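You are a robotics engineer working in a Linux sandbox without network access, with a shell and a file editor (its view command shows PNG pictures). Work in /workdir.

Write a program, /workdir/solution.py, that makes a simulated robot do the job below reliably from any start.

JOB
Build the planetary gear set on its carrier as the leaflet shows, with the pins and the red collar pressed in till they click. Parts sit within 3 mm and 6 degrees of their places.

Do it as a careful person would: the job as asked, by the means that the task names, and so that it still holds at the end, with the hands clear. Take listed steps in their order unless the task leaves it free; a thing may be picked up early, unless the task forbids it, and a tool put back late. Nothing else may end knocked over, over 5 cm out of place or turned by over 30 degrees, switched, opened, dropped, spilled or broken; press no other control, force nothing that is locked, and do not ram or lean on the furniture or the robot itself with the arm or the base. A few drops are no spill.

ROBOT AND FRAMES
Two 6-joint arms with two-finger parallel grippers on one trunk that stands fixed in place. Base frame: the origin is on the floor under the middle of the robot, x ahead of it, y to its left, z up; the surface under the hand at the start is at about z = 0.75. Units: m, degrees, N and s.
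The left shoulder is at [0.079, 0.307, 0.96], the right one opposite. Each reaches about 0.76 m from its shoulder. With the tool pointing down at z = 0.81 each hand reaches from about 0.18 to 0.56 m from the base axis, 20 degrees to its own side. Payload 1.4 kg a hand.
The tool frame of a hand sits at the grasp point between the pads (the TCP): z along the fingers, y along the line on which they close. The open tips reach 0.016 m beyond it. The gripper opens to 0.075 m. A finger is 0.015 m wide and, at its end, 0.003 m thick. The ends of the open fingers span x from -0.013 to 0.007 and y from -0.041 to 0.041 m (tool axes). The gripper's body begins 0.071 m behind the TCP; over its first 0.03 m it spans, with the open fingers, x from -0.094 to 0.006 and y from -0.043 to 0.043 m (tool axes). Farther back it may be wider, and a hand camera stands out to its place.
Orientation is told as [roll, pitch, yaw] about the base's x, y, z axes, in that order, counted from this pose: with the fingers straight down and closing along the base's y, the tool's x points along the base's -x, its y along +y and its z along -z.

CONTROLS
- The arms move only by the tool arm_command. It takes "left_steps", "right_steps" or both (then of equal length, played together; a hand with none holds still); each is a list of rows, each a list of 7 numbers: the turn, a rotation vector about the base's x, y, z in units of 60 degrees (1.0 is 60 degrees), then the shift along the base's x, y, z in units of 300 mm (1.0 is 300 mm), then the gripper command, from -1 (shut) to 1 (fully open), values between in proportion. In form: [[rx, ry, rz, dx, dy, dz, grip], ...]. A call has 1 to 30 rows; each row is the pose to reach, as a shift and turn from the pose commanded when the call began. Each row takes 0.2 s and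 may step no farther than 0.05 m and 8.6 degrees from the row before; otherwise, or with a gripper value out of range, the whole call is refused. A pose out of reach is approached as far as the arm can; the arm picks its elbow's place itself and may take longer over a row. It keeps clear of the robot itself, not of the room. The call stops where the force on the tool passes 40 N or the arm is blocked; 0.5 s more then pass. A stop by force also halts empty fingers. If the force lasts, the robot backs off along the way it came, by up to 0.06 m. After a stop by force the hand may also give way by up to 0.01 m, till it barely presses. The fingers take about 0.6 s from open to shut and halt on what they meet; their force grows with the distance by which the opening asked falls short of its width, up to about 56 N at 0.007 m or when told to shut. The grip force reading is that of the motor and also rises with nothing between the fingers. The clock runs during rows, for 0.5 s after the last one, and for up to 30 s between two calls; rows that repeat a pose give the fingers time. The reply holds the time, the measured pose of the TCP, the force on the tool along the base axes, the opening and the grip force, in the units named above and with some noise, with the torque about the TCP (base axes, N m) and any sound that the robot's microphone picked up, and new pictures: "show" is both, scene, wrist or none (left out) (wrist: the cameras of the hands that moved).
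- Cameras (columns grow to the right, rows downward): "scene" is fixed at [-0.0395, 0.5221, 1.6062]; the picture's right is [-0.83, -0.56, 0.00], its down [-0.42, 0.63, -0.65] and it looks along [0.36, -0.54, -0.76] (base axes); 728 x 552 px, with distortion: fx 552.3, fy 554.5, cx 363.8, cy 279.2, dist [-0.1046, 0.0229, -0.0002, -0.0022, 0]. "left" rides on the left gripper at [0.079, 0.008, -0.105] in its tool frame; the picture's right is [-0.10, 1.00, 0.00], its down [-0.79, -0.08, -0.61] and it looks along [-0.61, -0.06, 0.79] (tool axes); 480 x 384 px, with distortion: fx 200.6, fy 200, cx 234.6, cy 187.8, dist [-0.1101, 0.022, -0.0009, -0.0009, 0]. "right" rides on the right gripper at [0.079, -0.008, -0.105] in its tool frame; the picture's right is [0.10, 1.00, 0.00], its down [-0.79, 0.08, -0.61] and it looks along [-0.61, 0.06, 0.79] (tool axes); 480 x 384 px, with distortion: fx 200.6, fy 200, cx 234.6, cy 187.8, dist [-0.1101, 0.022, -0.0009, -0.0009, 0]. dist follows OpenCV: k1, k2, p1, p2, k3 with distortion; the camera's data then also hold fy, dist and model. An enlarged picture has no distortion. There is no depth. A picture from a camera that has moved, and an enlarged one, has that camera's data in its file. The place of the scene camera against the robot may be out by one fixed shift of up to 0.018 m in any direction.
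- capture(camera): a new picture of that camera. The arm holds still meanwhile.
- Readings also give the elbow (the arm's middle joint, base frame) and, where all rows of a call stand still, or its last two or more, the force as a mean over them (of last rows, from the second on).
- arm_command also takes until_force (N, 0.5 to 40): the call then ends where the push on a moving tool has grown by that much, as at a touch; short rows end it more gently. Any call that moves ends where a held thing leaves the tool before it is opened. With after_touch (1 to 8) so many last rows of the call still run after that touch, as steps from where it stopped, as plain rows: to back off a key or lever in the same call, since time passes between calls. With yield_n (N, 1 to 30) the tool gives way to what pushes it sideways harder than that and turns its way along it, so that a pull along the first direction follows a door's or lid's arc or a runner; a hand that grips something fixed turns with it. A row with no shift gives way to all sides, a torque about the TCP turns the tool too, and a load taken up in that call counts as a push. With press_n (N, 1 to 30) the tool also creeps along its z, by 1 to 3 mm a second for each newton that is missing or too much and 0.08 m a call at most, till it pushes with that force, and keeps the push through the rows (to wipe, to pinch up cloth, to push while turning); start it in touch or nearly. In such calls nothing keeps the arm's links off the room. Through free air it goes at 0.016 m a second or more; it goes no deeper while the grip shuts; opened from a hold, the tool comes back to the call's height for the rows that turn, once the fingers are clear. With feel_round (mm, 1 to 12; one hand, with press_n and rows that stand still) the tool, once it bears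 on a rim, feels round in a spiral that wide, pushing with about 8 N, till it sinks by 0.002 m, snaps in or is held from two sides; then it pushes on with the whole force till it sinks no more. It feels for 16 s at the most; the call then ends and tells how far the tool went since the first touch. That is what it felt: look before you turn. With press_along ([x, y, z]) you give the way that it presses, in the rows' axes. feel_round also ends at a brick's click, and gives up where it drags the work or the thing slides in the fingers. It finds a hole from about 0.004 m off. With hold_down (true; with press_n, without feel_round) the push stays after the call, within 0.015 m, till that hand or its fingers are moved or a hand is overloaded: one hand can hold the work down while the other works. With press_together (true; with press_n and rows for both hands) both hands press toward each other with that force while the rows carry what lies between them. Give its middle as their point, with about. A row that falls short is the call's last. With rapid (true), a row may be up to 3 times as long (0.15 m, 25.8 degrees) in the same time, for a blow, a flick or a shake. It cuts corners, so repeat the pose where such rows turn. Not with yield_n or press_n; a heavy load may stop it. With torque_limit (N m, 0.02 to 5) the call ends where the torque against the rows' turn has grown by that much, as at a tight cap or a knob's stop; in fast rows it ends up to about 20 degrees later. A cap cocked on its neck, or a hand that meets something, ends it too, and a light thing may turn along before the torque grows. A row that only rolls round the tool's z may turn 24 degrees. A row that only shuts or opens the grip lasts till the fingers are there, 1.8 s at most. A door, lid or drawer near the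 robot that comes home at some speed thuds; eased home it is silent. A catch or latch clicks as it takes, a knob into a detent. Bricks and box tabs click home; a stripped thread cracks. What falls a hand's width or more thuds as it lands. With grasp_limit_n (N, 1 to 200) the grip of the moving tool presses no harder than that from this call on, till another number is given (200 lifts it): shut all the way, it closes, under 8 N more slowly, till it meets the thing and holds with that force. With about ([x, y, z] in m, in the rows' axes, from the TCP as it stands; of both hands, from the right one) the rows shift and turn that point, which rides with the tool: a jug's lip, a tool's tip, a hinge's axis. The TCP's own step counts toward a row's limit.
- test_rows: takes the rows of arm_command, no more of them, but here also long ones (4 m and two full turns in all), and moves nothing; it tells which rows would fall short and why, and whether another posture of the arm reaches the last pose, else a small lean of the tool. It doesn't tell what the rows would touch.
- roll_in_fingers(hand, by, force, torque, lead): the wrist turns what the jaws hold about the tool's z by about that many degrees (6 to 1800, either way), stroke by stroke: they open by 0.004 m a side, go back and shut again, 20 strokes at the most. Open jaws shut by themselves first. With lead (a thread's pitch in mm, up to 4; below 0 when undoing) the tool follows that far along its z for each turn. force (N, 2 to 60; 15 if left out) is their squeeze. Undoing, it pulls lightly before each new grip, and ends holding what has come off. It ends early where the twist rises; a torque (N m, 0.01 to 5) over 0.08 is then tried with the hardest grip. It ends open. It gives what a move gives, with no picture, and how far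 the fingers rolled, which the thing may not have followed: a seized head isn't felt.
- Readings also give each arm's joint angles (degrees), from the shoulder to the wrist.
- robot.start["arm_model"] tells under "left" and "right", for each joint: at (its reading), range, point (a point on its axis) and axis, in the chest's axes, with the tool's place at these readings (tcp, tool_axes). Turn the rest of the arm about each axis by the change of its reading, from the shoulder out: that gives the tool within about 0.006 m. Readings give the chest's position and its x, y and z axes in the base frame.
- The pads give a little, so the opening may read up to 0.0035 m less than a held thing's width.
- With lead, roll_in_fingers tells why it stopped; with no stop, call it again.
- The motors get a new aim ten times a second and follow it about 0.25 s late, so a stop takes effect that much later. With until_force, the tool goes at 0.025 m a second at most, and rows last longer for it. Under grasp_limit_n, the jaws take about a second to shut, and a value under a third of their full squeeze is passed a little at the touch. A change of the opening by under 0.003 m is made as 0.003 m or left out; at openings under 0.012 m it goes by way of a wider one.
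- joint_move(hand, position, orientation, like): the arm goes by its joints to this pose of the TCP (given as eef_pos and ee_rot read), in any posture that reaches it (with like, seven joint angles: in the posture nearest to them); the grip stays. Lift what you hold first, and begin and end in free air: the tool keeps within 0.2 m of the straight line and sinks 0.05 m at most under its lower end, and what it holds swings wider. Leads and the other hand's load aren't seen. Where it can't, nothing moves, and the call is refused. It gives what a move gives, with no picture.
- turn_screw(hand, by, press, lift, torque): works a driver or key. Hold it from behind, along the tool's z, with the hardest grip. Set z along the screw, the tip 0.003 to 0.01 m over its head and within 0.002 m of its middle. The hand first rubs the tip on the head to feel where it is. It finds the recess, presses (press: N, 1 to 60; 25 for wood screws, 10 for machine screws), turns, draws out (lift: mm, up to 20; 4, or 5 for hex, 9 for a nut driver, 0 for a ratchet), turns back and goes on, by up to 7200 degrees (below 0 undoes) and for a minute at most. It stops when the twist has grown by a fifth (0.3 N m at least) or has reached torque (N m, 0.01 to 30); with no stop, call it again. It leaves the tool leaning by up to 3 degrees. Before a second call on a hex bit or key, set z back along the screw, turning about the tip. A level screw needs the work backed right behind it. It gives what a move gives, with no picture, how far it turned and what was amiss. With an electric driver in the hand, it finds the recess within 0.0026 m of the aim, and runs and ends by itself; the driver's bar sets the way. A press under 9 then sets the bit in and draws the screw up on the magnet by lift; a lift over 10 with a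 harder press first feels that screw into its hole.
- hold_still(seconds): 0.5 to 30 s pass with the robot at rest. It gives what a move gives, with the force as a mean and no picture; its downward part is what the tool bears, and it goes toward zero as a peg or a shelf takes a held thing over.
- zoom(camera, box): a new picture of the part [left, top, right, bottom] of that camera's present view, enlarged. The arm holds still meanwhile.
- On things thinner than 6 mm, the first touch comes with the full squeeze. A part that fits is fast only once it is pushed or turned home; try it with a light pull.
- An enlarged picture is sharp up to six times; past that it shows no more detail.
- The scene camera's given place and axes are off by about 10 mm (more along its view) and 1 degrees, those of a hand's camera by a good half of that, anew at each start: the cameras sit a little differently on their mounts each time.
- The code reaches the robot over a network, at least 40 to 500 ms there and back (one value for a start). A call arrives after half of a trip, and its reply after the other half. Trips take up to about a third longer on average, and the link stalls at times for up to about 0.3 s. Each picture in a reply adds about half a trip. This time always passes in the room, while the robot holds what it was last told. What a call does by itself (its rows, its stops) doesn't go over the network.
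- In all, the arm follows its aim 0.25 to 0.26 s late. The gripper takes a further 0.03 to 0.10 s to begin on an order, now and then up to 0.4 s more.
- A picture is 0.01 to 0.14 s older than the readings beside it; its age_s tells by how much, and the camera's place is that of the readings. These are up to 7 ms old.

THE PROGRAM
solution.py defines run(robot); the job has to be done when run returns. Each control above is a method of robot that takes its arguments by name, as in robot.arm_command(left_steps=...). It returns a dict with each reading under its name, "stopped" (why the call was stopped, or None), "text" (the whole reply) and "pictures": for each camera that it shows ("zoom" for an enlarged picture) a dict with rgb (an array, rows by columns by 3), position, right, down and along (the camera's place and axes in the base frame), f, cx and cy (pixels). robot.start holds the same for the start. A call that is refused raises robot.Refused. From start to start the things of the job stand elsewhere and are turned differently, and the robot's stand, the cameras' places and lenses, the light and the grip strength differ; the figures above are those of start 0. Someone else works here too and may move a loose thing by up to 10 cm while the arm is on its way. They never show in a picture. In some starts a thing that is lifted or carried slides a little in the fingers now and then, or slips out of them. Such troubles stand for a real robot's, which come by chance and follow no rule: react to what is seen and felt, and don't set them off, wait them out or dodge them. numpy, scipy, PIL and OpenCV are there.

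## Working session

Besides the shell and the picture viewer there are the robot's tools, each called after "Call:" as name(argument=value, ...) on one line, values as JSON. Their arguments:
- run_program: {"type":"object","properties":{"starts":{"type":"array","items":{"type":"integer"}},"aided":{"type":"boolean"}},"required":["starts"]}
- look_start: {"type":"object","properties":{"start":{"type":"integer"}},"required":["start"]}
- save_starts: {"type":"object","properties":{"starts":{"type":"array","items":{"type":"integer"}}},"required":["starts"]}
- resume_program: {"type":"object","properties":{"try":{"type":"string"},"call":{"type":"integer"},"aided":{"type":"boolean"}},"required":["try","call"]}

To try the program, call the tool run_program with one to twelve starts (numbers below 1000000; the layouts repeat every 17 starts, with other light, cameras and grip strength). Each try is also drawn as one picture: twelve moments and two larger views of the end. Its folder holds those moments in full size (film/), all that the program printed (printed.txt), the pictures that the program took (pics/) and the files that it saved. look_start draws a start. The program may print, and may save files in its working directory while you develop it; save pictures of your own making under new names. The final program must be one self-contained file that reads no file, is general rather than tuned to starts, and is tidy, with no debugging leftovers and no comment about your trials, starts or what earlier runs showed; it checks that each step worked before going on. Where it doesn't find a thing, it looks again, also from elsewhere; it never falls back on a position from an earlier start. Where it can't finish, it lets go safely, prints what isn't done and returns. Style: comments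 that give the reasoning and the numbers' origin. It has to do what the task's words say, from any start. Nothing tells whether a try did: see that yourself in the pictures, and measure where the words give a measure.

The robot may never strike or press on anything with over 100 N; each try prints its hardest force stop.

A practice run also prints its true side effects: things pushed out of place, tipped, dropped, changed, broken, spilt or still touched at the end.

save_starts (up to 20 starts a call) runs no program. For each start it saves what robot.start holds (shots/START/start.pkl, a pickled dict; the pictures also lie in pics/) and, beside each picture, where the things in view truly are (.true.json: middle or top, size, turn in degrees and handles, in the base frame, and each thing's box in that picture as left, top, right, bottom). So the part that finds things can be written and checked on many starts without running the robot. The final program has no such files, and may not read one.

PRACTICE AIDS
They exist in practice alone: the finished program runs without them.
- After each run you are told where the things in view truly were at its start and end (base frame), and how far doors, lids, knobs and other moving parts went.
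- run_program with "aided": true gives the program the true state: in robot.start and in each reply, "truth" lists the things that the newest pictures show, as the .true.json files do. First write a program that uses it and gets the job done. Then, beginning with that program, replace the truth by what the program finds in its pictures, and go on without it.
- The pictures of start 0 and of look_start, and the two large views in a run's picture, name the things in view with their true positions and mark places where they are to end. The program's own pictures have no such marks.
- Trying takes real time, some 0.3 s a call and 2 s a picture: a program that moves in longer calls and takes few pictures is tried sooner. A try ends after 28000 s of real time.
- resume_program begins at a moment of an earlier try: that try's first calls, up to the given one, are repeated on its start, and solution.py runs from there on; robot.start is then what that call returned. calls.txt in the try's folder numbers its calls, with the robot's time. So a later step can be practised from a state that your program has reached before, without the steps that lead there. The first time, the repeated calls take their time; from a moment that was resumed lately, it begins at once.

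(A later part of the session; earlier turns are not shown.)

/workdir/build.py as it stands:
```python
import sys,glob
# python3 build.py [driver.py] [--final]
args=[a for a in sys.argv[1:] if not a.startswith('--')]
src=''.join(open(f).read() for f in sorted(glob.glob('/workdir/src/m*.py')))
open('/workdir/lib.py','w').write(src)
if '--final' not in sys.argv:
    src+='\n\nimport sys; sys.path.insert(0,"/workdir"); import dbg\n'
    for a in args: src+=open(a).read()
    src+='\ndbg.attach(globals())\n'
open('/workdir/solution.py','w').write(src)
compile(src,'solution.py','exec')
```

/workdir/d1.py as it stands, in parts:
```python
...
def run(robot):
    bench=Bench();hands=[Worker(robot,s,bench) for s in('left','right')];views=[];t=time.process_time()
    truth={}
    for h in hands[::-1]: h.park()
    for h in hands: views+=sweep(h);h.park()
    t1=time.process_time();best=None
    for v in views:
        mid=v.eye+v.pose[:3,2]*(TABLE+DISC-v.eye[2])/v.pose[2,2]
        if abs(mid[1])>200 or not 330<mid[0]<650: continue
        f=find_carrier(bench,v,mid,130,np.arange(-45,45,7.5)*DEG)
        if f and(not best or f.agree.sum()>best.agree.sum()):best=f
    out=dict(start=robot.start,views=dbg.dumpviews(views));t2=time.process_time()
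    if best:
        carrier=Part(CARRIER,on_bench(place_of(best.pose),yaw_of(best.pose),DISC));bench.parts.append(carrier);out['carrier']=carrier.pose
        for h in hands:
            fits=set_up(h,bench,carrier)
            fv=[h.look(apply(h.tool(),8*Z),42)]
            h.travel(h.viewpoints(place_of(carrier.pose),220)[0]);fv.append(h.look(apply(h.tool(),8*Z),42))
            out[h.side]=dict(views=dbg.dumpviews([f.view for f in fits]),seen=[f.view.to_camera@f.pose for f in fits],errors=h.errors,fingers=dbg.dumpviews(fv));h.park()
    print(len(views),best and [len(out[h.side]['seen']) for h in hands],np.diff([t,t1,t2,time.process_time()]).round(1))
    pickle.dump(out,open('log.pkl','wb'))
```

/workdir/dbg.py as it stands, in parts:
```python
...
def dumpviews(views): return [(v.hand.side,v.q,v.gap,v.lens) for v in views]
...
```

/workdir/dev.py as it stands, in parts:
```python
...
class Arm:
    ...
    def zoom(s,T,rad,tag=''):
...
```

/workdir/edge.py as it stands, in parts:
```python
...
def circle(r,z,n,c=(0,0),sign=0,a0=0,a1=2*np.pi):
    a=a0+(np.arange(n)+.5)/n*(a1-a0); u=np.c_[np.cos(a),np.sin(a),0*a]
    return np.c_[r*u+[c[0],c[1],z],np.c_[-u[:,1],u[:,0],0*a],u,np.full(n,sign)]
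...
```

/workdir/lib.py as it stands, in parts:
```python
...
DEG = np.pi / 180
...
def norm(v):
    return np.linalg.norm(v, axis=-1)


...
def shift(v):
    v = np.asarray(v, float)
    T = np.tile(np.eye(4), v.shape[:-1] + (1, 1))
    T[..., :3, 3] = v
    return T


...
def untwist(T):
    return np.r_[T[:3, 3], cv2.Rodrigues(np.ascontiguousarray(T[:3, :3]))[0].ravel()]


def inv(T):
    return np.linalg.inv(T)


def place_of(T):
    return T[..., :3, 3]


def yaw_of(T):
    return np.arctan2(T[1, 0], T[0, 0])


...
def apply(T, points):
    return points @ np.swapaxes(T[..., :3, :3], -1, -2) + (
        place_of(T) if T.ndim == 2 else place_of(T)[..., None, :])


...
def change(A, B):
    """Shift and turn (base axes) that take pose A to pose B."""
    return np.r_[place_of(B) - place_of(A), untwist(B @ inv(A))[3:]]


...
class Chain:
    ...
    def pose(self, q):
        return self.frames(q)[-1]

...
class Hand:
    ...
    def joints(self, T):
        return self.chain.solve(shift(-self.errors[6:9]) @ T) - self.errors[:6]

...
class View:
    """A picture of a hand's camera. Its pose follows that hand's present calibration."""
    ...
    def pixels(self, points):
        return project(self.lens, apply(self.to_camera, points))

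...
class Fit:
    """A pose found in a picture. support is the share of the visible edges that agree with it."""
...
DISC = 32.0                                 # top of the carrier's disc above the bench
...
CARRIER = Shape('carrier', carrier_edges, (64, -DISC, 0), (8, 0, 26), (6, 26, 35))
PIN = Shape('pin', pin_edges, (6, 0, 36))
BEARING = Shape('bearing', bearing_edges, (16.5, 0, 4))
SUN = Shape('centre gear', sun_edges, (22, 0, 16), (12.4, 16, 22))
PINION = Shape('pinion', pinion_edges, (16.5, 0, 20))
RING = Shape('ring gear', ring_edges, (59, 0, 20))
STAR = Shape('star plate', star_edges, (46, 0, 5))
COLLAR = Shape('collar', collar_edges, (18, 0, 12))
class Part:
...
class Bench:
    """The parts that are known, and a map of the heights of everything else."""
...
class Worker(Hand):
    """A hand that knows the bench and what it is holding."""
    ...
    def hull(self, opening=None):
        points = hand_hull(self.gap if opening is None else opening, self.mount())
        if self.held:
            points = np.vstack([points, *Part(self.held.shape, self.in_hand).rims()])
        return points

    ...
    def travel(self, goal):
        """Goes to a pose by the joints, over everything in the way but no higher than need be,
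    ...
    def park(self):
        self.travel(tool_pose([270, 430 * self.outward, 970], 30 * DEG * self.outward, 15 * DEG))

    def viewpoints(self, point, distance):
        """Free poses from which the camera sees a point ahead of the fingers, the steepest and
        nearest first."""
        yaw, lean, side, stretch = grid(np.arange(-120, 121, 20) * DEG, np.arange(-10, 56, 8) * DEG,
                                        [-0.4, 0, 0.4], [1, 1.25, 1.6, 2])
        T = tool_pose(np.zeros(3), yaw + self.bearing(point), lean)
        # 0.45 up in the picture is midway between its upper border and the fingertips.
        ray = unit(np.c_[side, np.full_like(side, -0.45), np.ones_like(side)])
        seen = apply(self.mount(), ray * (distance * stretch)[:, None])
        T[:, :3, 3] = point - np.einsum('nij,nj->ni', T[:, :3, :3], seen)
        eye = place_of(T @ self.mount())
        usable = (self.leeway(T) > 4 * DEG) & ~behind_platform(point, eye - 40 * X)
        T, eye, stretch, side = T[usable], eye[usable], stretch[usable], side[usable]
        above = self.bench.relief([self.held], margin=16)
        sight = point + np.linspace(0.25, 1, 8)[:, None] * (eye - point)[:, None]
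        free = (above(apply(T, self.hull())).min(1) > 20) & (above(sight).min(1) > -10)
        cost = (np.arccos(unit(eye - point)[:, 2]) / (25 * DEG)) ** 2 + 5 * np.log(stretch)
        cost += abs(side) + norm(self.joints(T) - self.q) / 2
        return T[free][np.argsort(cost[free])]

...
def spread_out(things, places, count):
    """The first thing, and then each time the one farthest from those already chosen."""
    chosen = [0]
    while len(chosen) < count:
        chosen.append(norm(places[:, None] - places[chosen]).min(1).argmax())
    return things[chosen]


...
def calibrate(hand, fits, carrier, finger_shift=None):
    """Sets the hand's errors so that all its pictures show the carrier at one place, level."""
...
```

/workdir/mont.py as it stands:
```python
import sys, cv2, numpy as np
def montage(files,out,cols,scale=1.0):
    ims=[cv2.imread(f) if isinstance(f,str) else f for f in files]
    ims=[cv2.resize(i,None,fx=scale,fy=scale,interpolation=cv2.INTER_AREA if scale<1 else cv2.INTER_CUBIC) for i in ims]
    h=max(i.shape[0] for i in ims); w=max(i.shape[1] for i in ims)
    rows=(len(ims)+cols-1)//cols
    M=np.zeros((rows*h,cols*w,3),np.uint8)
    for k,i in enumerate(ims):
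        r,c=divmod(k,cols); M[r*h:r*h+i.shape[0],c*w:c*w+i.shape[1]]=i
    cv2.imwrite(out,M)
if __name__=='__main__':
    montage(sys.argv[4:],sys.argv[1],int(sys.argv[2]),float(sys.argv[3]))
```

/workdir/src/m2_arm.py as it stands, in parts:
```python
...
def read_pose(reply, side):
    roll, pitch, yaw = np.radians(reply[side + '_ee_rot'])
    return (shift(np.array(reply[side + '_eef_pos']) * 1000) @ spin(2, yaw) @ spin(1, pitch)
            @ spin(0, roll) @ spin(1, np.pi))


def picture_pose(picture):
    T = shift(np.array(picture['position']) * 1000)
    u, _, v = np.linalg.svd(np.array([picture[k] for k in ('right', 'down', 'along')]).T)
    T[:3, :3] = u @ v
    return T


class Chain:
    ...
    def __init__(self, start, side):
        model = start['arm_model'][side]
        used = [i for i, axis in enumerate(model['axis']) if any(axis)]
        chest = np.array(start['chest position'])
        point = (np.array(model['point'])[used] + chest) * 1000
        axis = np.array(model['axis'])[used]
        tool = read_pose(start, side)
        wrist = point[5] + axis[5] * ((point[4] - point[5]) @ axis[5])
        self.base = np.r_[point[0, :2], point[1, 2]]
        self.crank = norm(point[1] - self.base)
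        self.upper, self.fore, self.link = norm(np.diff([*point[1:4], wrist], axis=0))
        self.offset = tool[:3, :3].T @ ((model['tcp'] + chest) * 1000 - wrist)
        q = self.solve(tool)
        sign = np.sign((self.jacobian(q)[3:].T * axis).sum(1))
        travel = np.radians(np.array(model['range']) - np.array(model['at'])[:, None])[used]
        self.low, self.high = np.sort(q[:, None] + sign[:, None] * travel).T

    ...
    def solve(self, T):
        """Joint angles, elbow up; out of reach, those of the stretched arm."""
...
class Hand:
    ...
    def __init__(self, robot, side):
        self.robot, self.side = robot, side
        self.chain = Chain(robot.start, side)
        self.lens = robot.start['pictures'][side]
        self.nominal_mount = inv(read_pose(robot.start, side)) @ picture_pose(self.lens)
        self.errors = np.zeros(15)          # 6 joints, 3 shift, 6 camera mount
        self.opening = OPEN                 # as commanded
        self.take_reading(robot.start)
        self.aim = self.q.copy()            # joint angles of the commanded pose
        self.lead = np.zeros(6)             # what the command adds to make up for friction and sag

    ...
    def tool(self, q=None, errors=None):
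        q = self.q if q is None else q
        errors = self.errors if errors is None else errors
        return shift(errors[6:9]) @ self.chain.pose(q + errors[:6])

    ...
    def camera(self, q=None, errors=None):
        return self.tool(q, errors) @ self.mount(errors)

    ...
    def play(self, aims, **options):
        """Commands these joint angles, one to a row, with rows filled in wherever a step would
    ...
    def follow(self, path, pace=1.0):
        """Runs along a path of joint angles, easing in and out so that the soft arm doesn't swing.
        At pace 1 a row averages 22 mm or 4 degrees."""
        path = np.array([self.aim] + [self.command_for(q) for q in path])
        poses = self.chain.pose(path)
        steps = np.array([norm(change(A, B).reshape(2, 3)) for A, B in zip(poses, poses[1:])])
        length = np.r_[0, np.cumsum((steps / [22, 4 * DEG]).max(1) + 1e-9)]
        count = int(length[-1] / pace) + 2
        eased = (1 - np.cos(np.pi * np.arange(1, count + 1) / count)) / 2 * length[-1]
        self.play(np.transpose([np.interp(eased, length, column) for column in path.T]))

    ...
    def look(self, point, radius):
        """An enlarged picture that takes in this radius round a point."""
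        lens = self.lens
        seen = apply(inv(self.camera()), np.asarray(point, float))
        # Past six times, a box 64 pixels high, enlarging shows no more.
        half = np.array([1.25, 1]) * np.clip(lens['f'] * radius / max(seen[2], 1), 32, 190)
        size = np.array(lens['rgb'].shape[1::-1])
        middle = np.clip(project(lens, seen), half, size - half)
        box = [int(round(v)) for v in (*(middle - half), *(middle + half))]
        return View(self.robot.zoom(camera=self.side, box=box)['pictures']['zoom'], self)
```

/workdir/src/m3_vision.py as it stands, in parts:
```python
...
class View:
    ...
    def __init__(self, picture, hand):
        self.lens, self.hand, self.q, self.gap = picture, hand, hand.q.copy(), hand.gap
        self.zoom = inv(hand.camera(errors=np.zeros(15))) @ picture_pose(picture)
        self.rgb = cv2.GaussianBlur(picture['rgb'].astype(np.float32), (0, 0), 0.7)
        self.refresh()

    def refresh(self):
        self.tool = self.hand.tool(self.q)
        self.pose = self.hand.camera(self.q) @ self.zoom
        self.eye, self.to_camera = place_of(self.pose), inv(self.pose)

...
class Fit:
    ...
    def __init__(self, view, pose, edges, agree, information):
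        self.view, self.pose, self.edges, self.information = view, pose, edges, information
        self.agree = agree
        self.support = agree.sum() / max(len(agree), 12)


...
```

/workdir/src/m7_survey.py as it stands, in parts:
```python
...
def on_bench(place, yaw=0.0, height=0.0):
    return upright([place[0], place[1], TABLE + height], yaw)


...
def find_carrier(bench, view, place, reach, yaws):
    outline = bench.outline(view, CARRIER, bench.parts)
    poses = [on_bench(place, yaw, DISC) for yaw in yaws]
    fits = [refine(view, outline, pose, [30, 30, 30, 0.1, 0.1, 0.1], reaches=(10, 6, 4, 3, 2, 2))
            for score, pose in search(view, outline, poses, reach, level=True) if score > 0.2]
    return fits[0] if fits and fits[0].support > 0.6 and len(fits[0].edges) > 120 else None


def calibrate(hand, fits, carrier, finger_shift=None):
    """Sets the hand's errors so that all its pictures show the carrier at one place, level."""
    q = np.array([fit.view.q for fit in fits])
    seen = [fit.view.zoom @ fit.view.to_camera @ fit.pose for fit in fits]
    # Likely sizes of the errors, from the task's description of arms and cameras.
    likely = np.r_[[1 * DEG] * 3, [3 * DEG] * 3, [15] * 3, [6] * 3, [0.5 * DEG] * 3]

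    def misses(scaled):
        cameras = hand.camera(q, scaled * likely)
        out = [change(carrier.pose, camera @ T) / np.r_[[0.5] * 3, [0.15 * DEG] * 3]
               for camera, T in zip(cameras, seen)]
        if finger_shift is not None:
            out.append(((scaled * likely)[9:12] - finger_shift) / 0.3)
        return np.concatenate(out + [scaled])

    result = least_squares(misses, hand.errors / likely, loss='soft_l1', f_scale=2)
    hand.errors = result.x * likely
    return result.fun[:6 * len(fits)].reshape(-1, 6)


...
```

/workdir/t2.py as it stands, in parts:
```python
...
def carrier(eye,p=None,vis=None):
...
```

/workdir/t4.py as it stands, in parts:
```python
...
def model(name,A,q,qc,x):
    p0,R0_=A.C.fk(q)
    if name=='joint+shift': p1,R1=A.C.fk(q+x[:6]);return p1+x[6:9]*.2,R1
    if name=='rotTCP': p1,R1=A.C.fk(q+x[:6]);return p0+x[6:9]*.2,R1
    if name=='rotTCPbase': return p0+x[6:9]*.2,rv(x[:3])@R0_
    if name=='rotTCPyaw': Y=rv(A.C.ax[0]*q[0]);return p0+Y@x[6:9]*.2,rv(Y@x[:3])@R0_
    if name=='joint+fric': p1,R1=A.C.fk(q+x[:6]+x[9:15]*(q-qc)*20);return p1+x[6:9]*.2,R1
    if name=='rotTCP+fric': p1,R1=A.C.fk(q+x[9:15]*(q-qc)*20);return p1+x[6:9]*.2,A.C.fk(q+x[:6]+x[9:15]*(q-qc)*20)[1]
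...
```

Call:
run_program(starts=[0,3])

```text
start 0: the program ran to its end; ended at 226 s after 83 calls; force stops 0; side effects: none; picture: runs/015_start0/film.png
truly, at the start (base frame, m): needle thrust bearing middle [0.265, -0.146, 0.764], turned -87.0 degrees; centre gear middle [0.274, -0.222, 0.761], turned -169.0 degrees; planet pinion middle [0.48, -0.207, 0.76], turned 22.0 degrees; planet pinion middle [0.237, 0.288, 0.76], turned -148.0 degrees; planet pinion middle [0.362, 0.046, 0.76], turned -115.0 degrees; planet pinion middle [0.427, 0.078, 0.76], turned 78.0 degrees; ring gear middle [0.374, -0.367, 0.76], turned -45.0 degrees; star plate middle [0.255, -0.044, 0.764], turned -45.0 degrees; pinion pin middle [0.483, 0.216, 0.756], turned -58.0 degrees; pinion pin middle [0.543, 0.215, 0.756], turned -12.0 degrees; pinion pin middle [0.467, 0.307, 0.756], turned 168.0 degrees; pinion pin middle [0.191, -0.232, 0.756], turned -40.0 degrees; lock collar middle [0.204, -0.386, 0.756], turned 17.0 degrees; retaining bar middle [0.335, 0.435, 0.764], turned -90.0 degrees; bore plug middle [0.26, 0.406, 0.76], turned -90.0 degrees; bore plug middle [0.26, 0.458, 0.76], turned -90.0 degrees
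truly, at the end (base frame, m): needle thrust bearing middle [0.265, -0.146, 0.764], turned -87.0 degrees; centre gear middle [0.274, -0.222, 0.761], turned -169.0 degrees; planet pinion middle [0.48, -0.207, 0.76], turned 22.0 degrees; planet pinion middle [0.237, 0.288, 0.76], turned -148.0 degrees; planet pinion middle [0.362, 0.046, 0.76], turned -115.0 degrees; planet pinion middle [0.427, 0.078, 0.76], turned 78.0 degrees; ring gear middle [0.374, -0.367, 0.76], turned -45.0 degrees; star plate middle [0.255, -0.044, 0.764], turned -45.0 degrees; pinion pin middle [0.467, 0.307, 0.756], turned 168.0 degrees; pinion pin middle [0.191, -0.232, 0.756], turned -40.0 degrees; lock collar middle [0.204, -0.386, 0.756], turned 17.0 degrees; bore plug middle [0.26, 0.406, 0.76], turned -90.0 degrees; bore plug middle [0.26, 0.458, 0.76], turned -90.0 degrees; bore plug middle [0.26, 0.354, 0.76], turned -90.0 degrees; retaining bar middle [0.335, 0.435, 0.764], turned -90.0 degrees; bore plug middle [0.26, 0.51, 0.76], turned -90.0 degrees
18 [7, 7] [1.  3.  4.7]

start 3: the program ran to its end; ended at 77 s after 40 calls; force stops 0; side effects: none; picture: runs/015_start3/film.png
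truly, at the start (base frame, m): needle thrust bearing middle [0.455, -0.038, 0.764], turned -90.0 degrees; centre gear middle [0.482, -0.24, 0.761], turned 109.0 degrees; planet pinion middle [0.482, -0.145, 0.76], turned -86.0 degrees; planet pinion middle [0.564, 0.153, 0.76], turned -134.0 degrees; planet pinion middle [0.592, 0.412, 0.76], turned 5.0 degrees; planet pinion middle [0.761, 0.317, 0.76], turned 169.0 degrees; ring gear middle [0.639, -0.211, 0.76], turned -6.0 degrees; star plate middle [0.455, 0.056, 0.764], turned -45.0 degrees; pinion pin middle [0.399, 0.218, 0.756], turned -161.0 degrees; pinion pin middle [0.588, 0.29, 0.756], turned 32.0 degrees; pinion pin middle [0.54, -0.123, 0.756], turned -137.0 degrees; pinion pin middle [0.471, 0.394, 0.756], turned 89.0 degrees; lock collar middle [0.507, -0.311, 0.756], turned 117.0 degrees; planet carrier middle [0.61, 0.02, 0.786], turned -90.0 degrees; bore plug middle [0.46, 0.454, 0.76], turned -90.0 degrees
truly, at the end (base frame, m): needle thrust bearing middle [0.455, -0.038, 0.764], turned -90.0 degrees; centre gear middle [0.482, -0.24, 0.761], turned 109.0 degrees; planet pinion middle [0.482, -0.145, 0.76], turned -86.0 degrees; planet pinion middle [0.564, 0.153, 0.76], turned -134.0 degrees; planet pinion middle [0.592, 0.412, 0.76], turned 5.0 degrees; planet pinion middle [0.761, 0.317, 0.76], turned 169.0 degrees; ring gear middle [0.639, -0.211, 0.76], turned -6.0 degrees; star plate middle [0.455, 0.056, 0.764], turned -45.0 degrees; pinion pin middle [0.399, 0.218, 0.756], turned -161.0 degrees; pinion pin middle [0.588, 0.29, 0.756], turned 32.0 degrees; pinion pin middle [0.54, -0.123, 0.756], turned -137.0 degrees; pinion pin middle [0.471, 0.394, 0.756], turned 89.0 degrees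; lock collar middle [0.507, -0.311, 0.756], turned 117.0 degrees; bore plug middle [0.46, 0.454, 0.76], turned -90.0 degrees; bore plug middle [0.46, 0.506, 0.76], turned -90.0 degrees; bore plug middle [0.46, 0.558, 0.76], turned -90.0 degrees
18 None [1. 3. 0.]
```

```bash
cd /workdir && python3 - <<'E'
s=open('src/m6_worker.py').read()
s=s.replace("free = (above(apply(T, self.hull())).min(1) > 20) & (above(sight).min(1) > -10)","free = above(apply(T, self.hull())).min(1) > 20")
s=s.replace("cost += abs(side) + norm(self.joints(T) - self.q) / 2","cost += abs(side) + norm(self.joints(T) - self.q) / 2 + 10 * (above(sight).min(1) < -10)")
open('src/m6_worker.py','w').write(s)
E
python3 build.py d1.py
cat > off.py <<'E'
# offline helpers
import pickle,glob,json,re,cv2,numpy as np
from lib import *
from mont import montage
np.set_printoptions(precision=2,suppress=True,linewidth=170)
class Fake:
    def __init__(s,start): s.start=start
def mkview(hands,d):
    h=hands[d[0]];h.q=d[1];h.gap=d[2];return View(d[3],h)
def load(f):
    D=pickle.load(open(f,'rb'));b=Bench();H={s:Worker(Fake(D['start']),s,b) for s in('left','right')}
    for s in H:
        if s in D: H[s].errors=D[s]['errors']
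    return D,b,H
NAMES={'pinion pin':PIN,'planet pinion':PINION,'centre gear':SUN,'ring gear':RING,'lock collar':COLLAR,'needle thrust bearing':BEARING,'star plate':STAR}
def truth(s):
    seen={}
    for f in sorted(glob.glob(f'/workdir/shots/{s%17}/**/*.true.json',recursive=True)):
        for t in json.load(open(f))['things']:
            if t['name'] in NAMES: seen[(t['name'],tuple(t['centre']))]=(NAMES[t['name']],np.array(t['centre'])*1000,t)
    L=list(seen.values());sp=[t for t in L if t[0] is STAR][0][1]
    return L,np.array([sp[0]+155,sp[1]-36,782])
def draw(v,E=None,T=None,s=2,im=None,agree=None,col=(0,255,0)):
    if im is None: im=cv2.resize(v.lens['rgb'][...,::-1],None,fx=s,fy=s,interpolation=cv2.INTER_CUBIC)
    if E is not None:
      for i,u in enumerate((v.pixels(apply(T,E[:,:3]))+.5)*s-.5):
        if abs(u).max()<1e4: cv2.circle(im,(int(u[0]*16),int(u[1]*16)),18,col if agree is None or agree[i]>.3 else (0,0,255),-1,cv2.LINE_AA,4)
    return im
def drawfit(f,s=2,im=None): return draw(f.view,f.edges,f.pose,s,im,f.agree)
E
cat > o1.py <<'E'
from off import *
D,b,H=load('runs/015_start0/log.pkl');car=Part(CARRIER,D['carrier']);print(place_of(car.pose),yaw_of(car.pose)/DEG);ims=[]
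for s,h in H.items():
    fits=[]
    for d,T in zip(D[s]['views'],D[s]['seen']):
        v=mkview(H,d);fits.append(Fit(v,v.pose@T,[],np.zeros(0),None))
    r=calibrate(h,fits,car);print(r*np.r_[[.5]*3,[.15]*3]);print(h.errors[:6]/DEG,h.errors[6:12],h.errors[12:]/DEG)
    for d in D[s]['fingers']:
        v=mkview(H,d);im=draw(v,s=1.5)
        P=np.array([[x,sd*(v.gap/2+y),z] for sd in(-1,1) for x,y,z in((6,0,16),(-6,0,16),(6,2.5,16),(6,0,0),(6,6,0),(-26,0,-4))])
        ims.append(draw(v,P,v.tool,1.5,im))
montage(ims,'v/a.png',2)
E
python3 o1.py
```

```text
[415.49 -71.34 782.  ] -3.087439178823896
[[-0.56 -0.51 -0.38 -0.09  0.16 -0.13]
 [-0.91  1.38 -0.12  0.03  0.02 -0.13]
 [ 0.69 -0.29  0.57 -0.2   0.01  0.23]
 [ 1.57 -0.06 -0.4  -0.2   0.04  0.18]
 [ 0.47  0.72 -0.19 -0.03  0.14  0.12]
 [-0.7  -1.04 -0.17 -0.04  0.07 -0.05]
 [-0.12  0.1   1.    0.06  0.12 -0.11]]
[-3.37  0.3   0.12  2.72 -1.91  4.88] [34.54 21.54 -0.48  3.44 -1.24 -0.95] [-0.28 -0.32  0.13]
[[-0.48  0.68 -1.42  0.04  0.18  0.22]
 [-0.62 -0.92 -0.14  0.04 -0.07  0.19]
 [ 0.22  0.08  0.64  0.19  0.21 -0.05]
 [ 1.05 -0.23  0.1   0.21  0.05 -0.37]
 [-0.09 -1.14 -0.75 -0.18  0.01 -0.13]
 [ 0.29  0.59  0.54  0.23  0.03 -0.06]
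 [-0.17  0.55  0.5   0.17  0.18  0.21]]
[-3.2  -0.17  1.09  1.66  0.54 -3.07] [ 5.75 31.64 -0.18 -5.67  0.03  3.63] [ 0.05 -0.21 -0.07]
```

View /workdir/v/a.png

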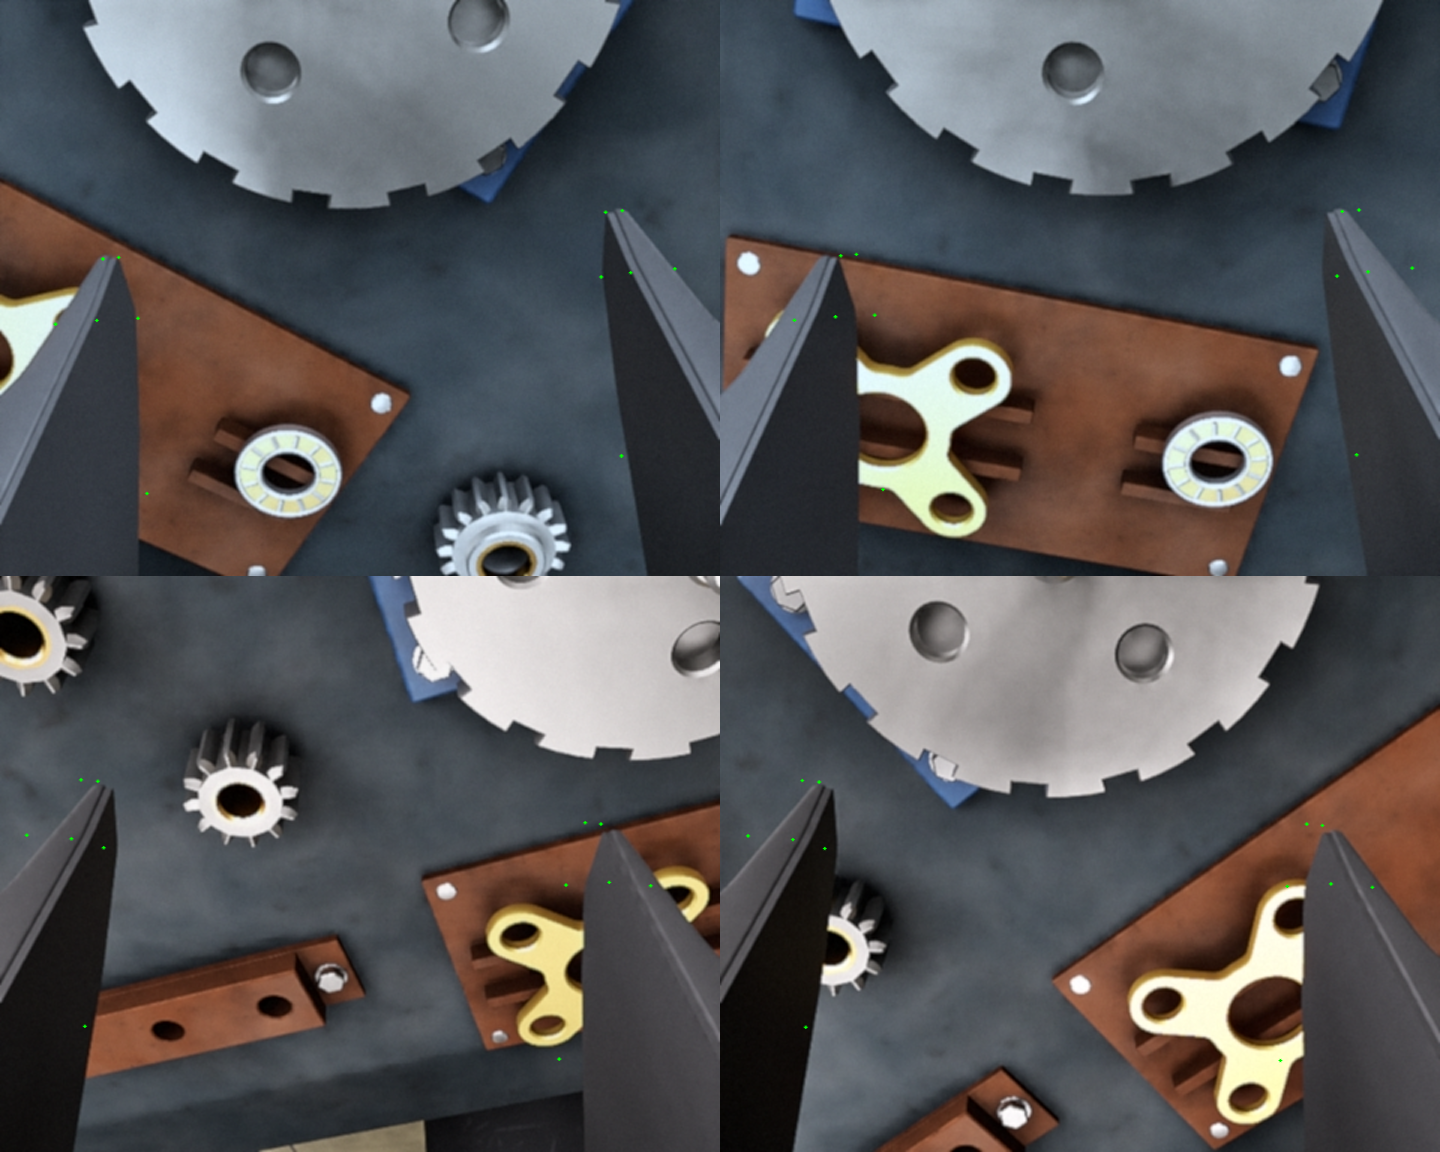

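```bash
cd /workdir && cat > o1.py <<'E'
from off import *
D,b,H=load('runs/015_start0/log.pkl')
for s,h in H.items():
    for d in D[s]['views']+D[s]['fingers']:
        v=mkview(H,d);u=untwist(v.zoom);print(s,u[:3],u[3:]/DEG,v.lens['age_s'] if 'age_s' in v.lens else '',round(v.lens['f']),v.lens['cx'],v.lens['cy'])
print({k:v for k,v in v.lens.items() if k!='rgb'})
E
python3 o1.py; tail -12 runs/015_start0/calls.txt
```

```text
left [-1.59  0.54  0.2 ] [-0.09 -0.04  0.02] 0.037 324 237.2 347.1
left [-2.27 -0.55 -0.9 ] [ 0.07 -0.22  0.04] 0.018 458 30.9 417.7
left [-0.42 -0.89 -1.09] [-0.08 -0.14 -0.03] 0.031 416 235.7 376.9
left [ 1.16 -0.55 -0.98] [ 0.03  0.01 -0.09] 0.041 523 236.6 443.4
left [ 0.05 -1.35 -1.43] [-0.07 -0.28  0.04] 0.034 847 239.7 570.4
left [-0.88 -0.85  0.29] [-0.16 -0.18 -0.05] 0.043 475 447.3 418.9
left [-2.55 -1.69 -1.54] [-0.04 -0.17 -0.01] 0.02 420 246.7 387.5
left [-1.17 -1.23 -0.47] [-0.13  0.2   0.24] 0.032 624 241.6 217.2
left [-2.92 -0.96 -0.97] [-0.16 -0.11 -0.05] 0.043 624 241.6 217.2
right [0.4  1.44 0.93] [ 0.02  0.01 -0.06] 0.047 322 235.3 345.1
right [2.72 0.32 0.24] [-0.11 -0.02 -0.08] 0.052 460 448.2 417.9
right [ 1.15 -0.53 -0.35] [-0.2   0.02 -0.07] 0.038 389 230.1 403.1
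right [ 0.62  0.43 -0.47] [-0.07 -0.06 -0.11] 0.049 509 236.6 444.6
right [ 1.22  0.44 -0.91] [-0.08 -0.04 -0.02] 0.038 358 74.8 385.1
right [0.05 0.7  0.87] [-0.04 -0.08 -0.07] 0.035 357 73.6 379.1
right [2.87 0.12 0.06] [-0.13 -0.09 -0.02] 0.053 358 73.7 383.0
right [2.87 0.12 0.06] [-0.13 -0.08 -0.03] 0.042 585 230.5 229.7
right [2.51 0.01 0.17] [-0.1  -0.02 -0.1 ] 0.029 585 230.5 229.7
{'position': array([ 0.41, -0.09,  1.01]), 'right': array([-0.67, -0.75, -0.03]), 'down': array([-0.67,  0.57,  0.48]), 'along': array([-0.34,  0.34, -0.88]), 'f': 585.4, 'cx': 230.5, 'cy': 229.7, 'age_s': 0.029}
72 190.7 s arm_command
73 191.1 s zoom
74 198.1 s arm_command
75 198.5 s zoom
76 205.9 s arm_command
77 210.5 s arm_command
78 210.9 s zoom
79 211.8 s zoom
80 214.5 s arm_command
81 214.9 s zoom
82 222.1 s arm_command
83 225.4 s arm_command
```

```bash
cd /workdir && python3 - <<'E'
s=open('src/m2_arm.py').read()
s=s.replace('''def picture_pose(picture):
    T = shift(np.array(picture['position']) * 1000)
    u, _, v = np.linalg.svd(np.array([picture[k] for k in ('right', 'down', 'along')]).T)
    T[:3, :3] = u @ v
    return T
''','''def frame(origin, axes):
    """Pose from an origin in metres and three axes, which come rounded."""
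    T = shift(np.array(origin) * 1000)
    u, _, v = np.linalg.svd(np.transpose(axes))
    T[:3, :3] = u @ v
    return T


def picture_pose(picture):
    return frame(picture['position'], [picture[k] for k in ('right', 'down', 'along')])
''')
s=s.replace("        tool = read_pose(start, side)\n","        self.first_pose = tool = frame(model['tcp'] + chest, model['tool_axes'])\n")
s=s.replace("self.offset = tool[:3, :3].T @ ((model['tcp'] + chest) * 1000 - wrist)","self.offset = -apply(inv(tool), wrist)")
s=s.replace("inv(read_pose(robot.start, side)) @","inv(self.chain.first_pose) @")
s=s.replace('''        self.play(np.transpose([np.interp(eased, length, column) for column in path.T]))''','''        aims = np.transpose([np.interp(eased, length, column) for column in path.T])
        self.play([*aims, aims[-1], aims[-1]])  # two more rows let the arm come to rest''')
s=s.replace('''        return View(self.robot.zoom(camera=self.side, box=box)['pictures']['zoom'], self)''','''        picture = self.robot.zoom(camera=self.side, box=box)['pictures']['zoom']
        self.q = self.chain.solve(picture_pose(picture) @ inv(self.nominal_mount))
        return View(picture, self)''')
open('src/m2_arm.py','w').write(s)
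s=open('src/m3_vision.py').read()
s=s.replace("        self.zoom = inv(hand.camera(errors=np.zeros(15))) @ picture_pose(picture)\n","").replace("self.hand.camera(self.q) @ self.zoom","self.hand.camera(self.q)")
s=s.replace('''        self.agree = agree
''','''        self.agree = agree
        self.seen = view.to_camera @ pose   # which a later calibration leaves unchanged
''')
open('src/m3_vision.py','w').write(s)
s=open('src/m7_survey.py').read()
a=s.index('def calibrate')
s=s[:a]+'''def calibrate(hands, fits, carrier):
    """Sets the hands' errors and the carrier's place so that all pictures show it there, level."""
    # Likely sizes of the errors, from the task's description of arms and cameras.
    likely = np.r_[[1 * DEG] * 3, [3 * DEG] * 3, [15] * 3, [6] * 3, [0.5 * DEG] * 3]
    noise = np.r_[[0.5] * 3, [0.15 * DEG] * 3]

    def misses(x):
        pose, out = on_bench(x[:2], x[2] * DEG, DISC), [x[3:]]
        for hand, scaled in zip(hands, x[3:].reshape(len(hands), -1)):
            own = [fit for fit in fits if fit.view.hand is hand]
            cameras = hand.camera(np.reshape([fit.view.q for fit in own], (-1, 6)), scaled * likely)
            out += [change(pose, camera @ fit.seen) / noise for camera, fit in zip(cameras, own)]
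        return np.concatenate(out)

    start = np.concatenate([carrier.pose[:2, 3], [yaw_of(carrier.pose) / DEG]]
                           + [hand.errors / likely for hand in hands])
    result = least_squares(misses, start, loss='soft_l1', f_scale=2, max_nfev=25)
    carrier.pose = on_bench(result.x[:2], result.x[2] * DEG, DISC)
    for hand, scaled in zip(hands, result.x[3:].reshape(len(hands), -1)):
        hand.errors = scaled * likely
    return result.fun[30:].reshape(-1, 6)


def set_up(hands, bench, carrier):
    """Each hand looks at the carrier from well spread postures and is calibrated on it."""
    fits = []
    for hand in hands:
        poses = hand.viewpoints(place_of(carrier.pose), 220)
        poses = poses[:max(12, len(poses) * 2 // 3)]
        for k, pose in enumerate(spread_out(poses, hand.joints(poses), 8)):
            hand.travel(pose)
            view = hand.look(place_of(carrier.pose), 85 if k else 105)
            yaws = yaw_of(carrier.pose) + np.arange(-8, 9, 4) * DEG
            fit = find_carrier(bench, view, place_of(carrier.pose), 50, yaws)
            if fit:
                fits.append(fit)
                if k in (0, 3, 7):
                    calibrate(hands, fits, carrier)
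        hand.fingers = [hand.look(apply(hand.tool(), 8 * Z), 42)]
        hand.park()
    calibrate(hands, fits, carrier)
    return fits
'''
open('src/m7_survey.py','w').write(s)
s=open('d1.py').read()
a=s.index("        for h in hands:\n            fits");b=s.index("    print(len")
s=s[:a]+'''        F=set_up(hands,bench,carrier);out['carrier']=carrier.pose
        for h in hands:
            fits=[f for f in F if f.view.hand is h]
            out[h.side]=dict(views=dbg.dumpviews([f.view for f in fits]),seen=[f.seen for f in fits],errors=h.errors,fingers=dbg.dumpviews(h.fingers))
'''+s[b:]
open('d1.py','w').write(s)
E
python3 build.py d1.py
```

```text
(no output)
```

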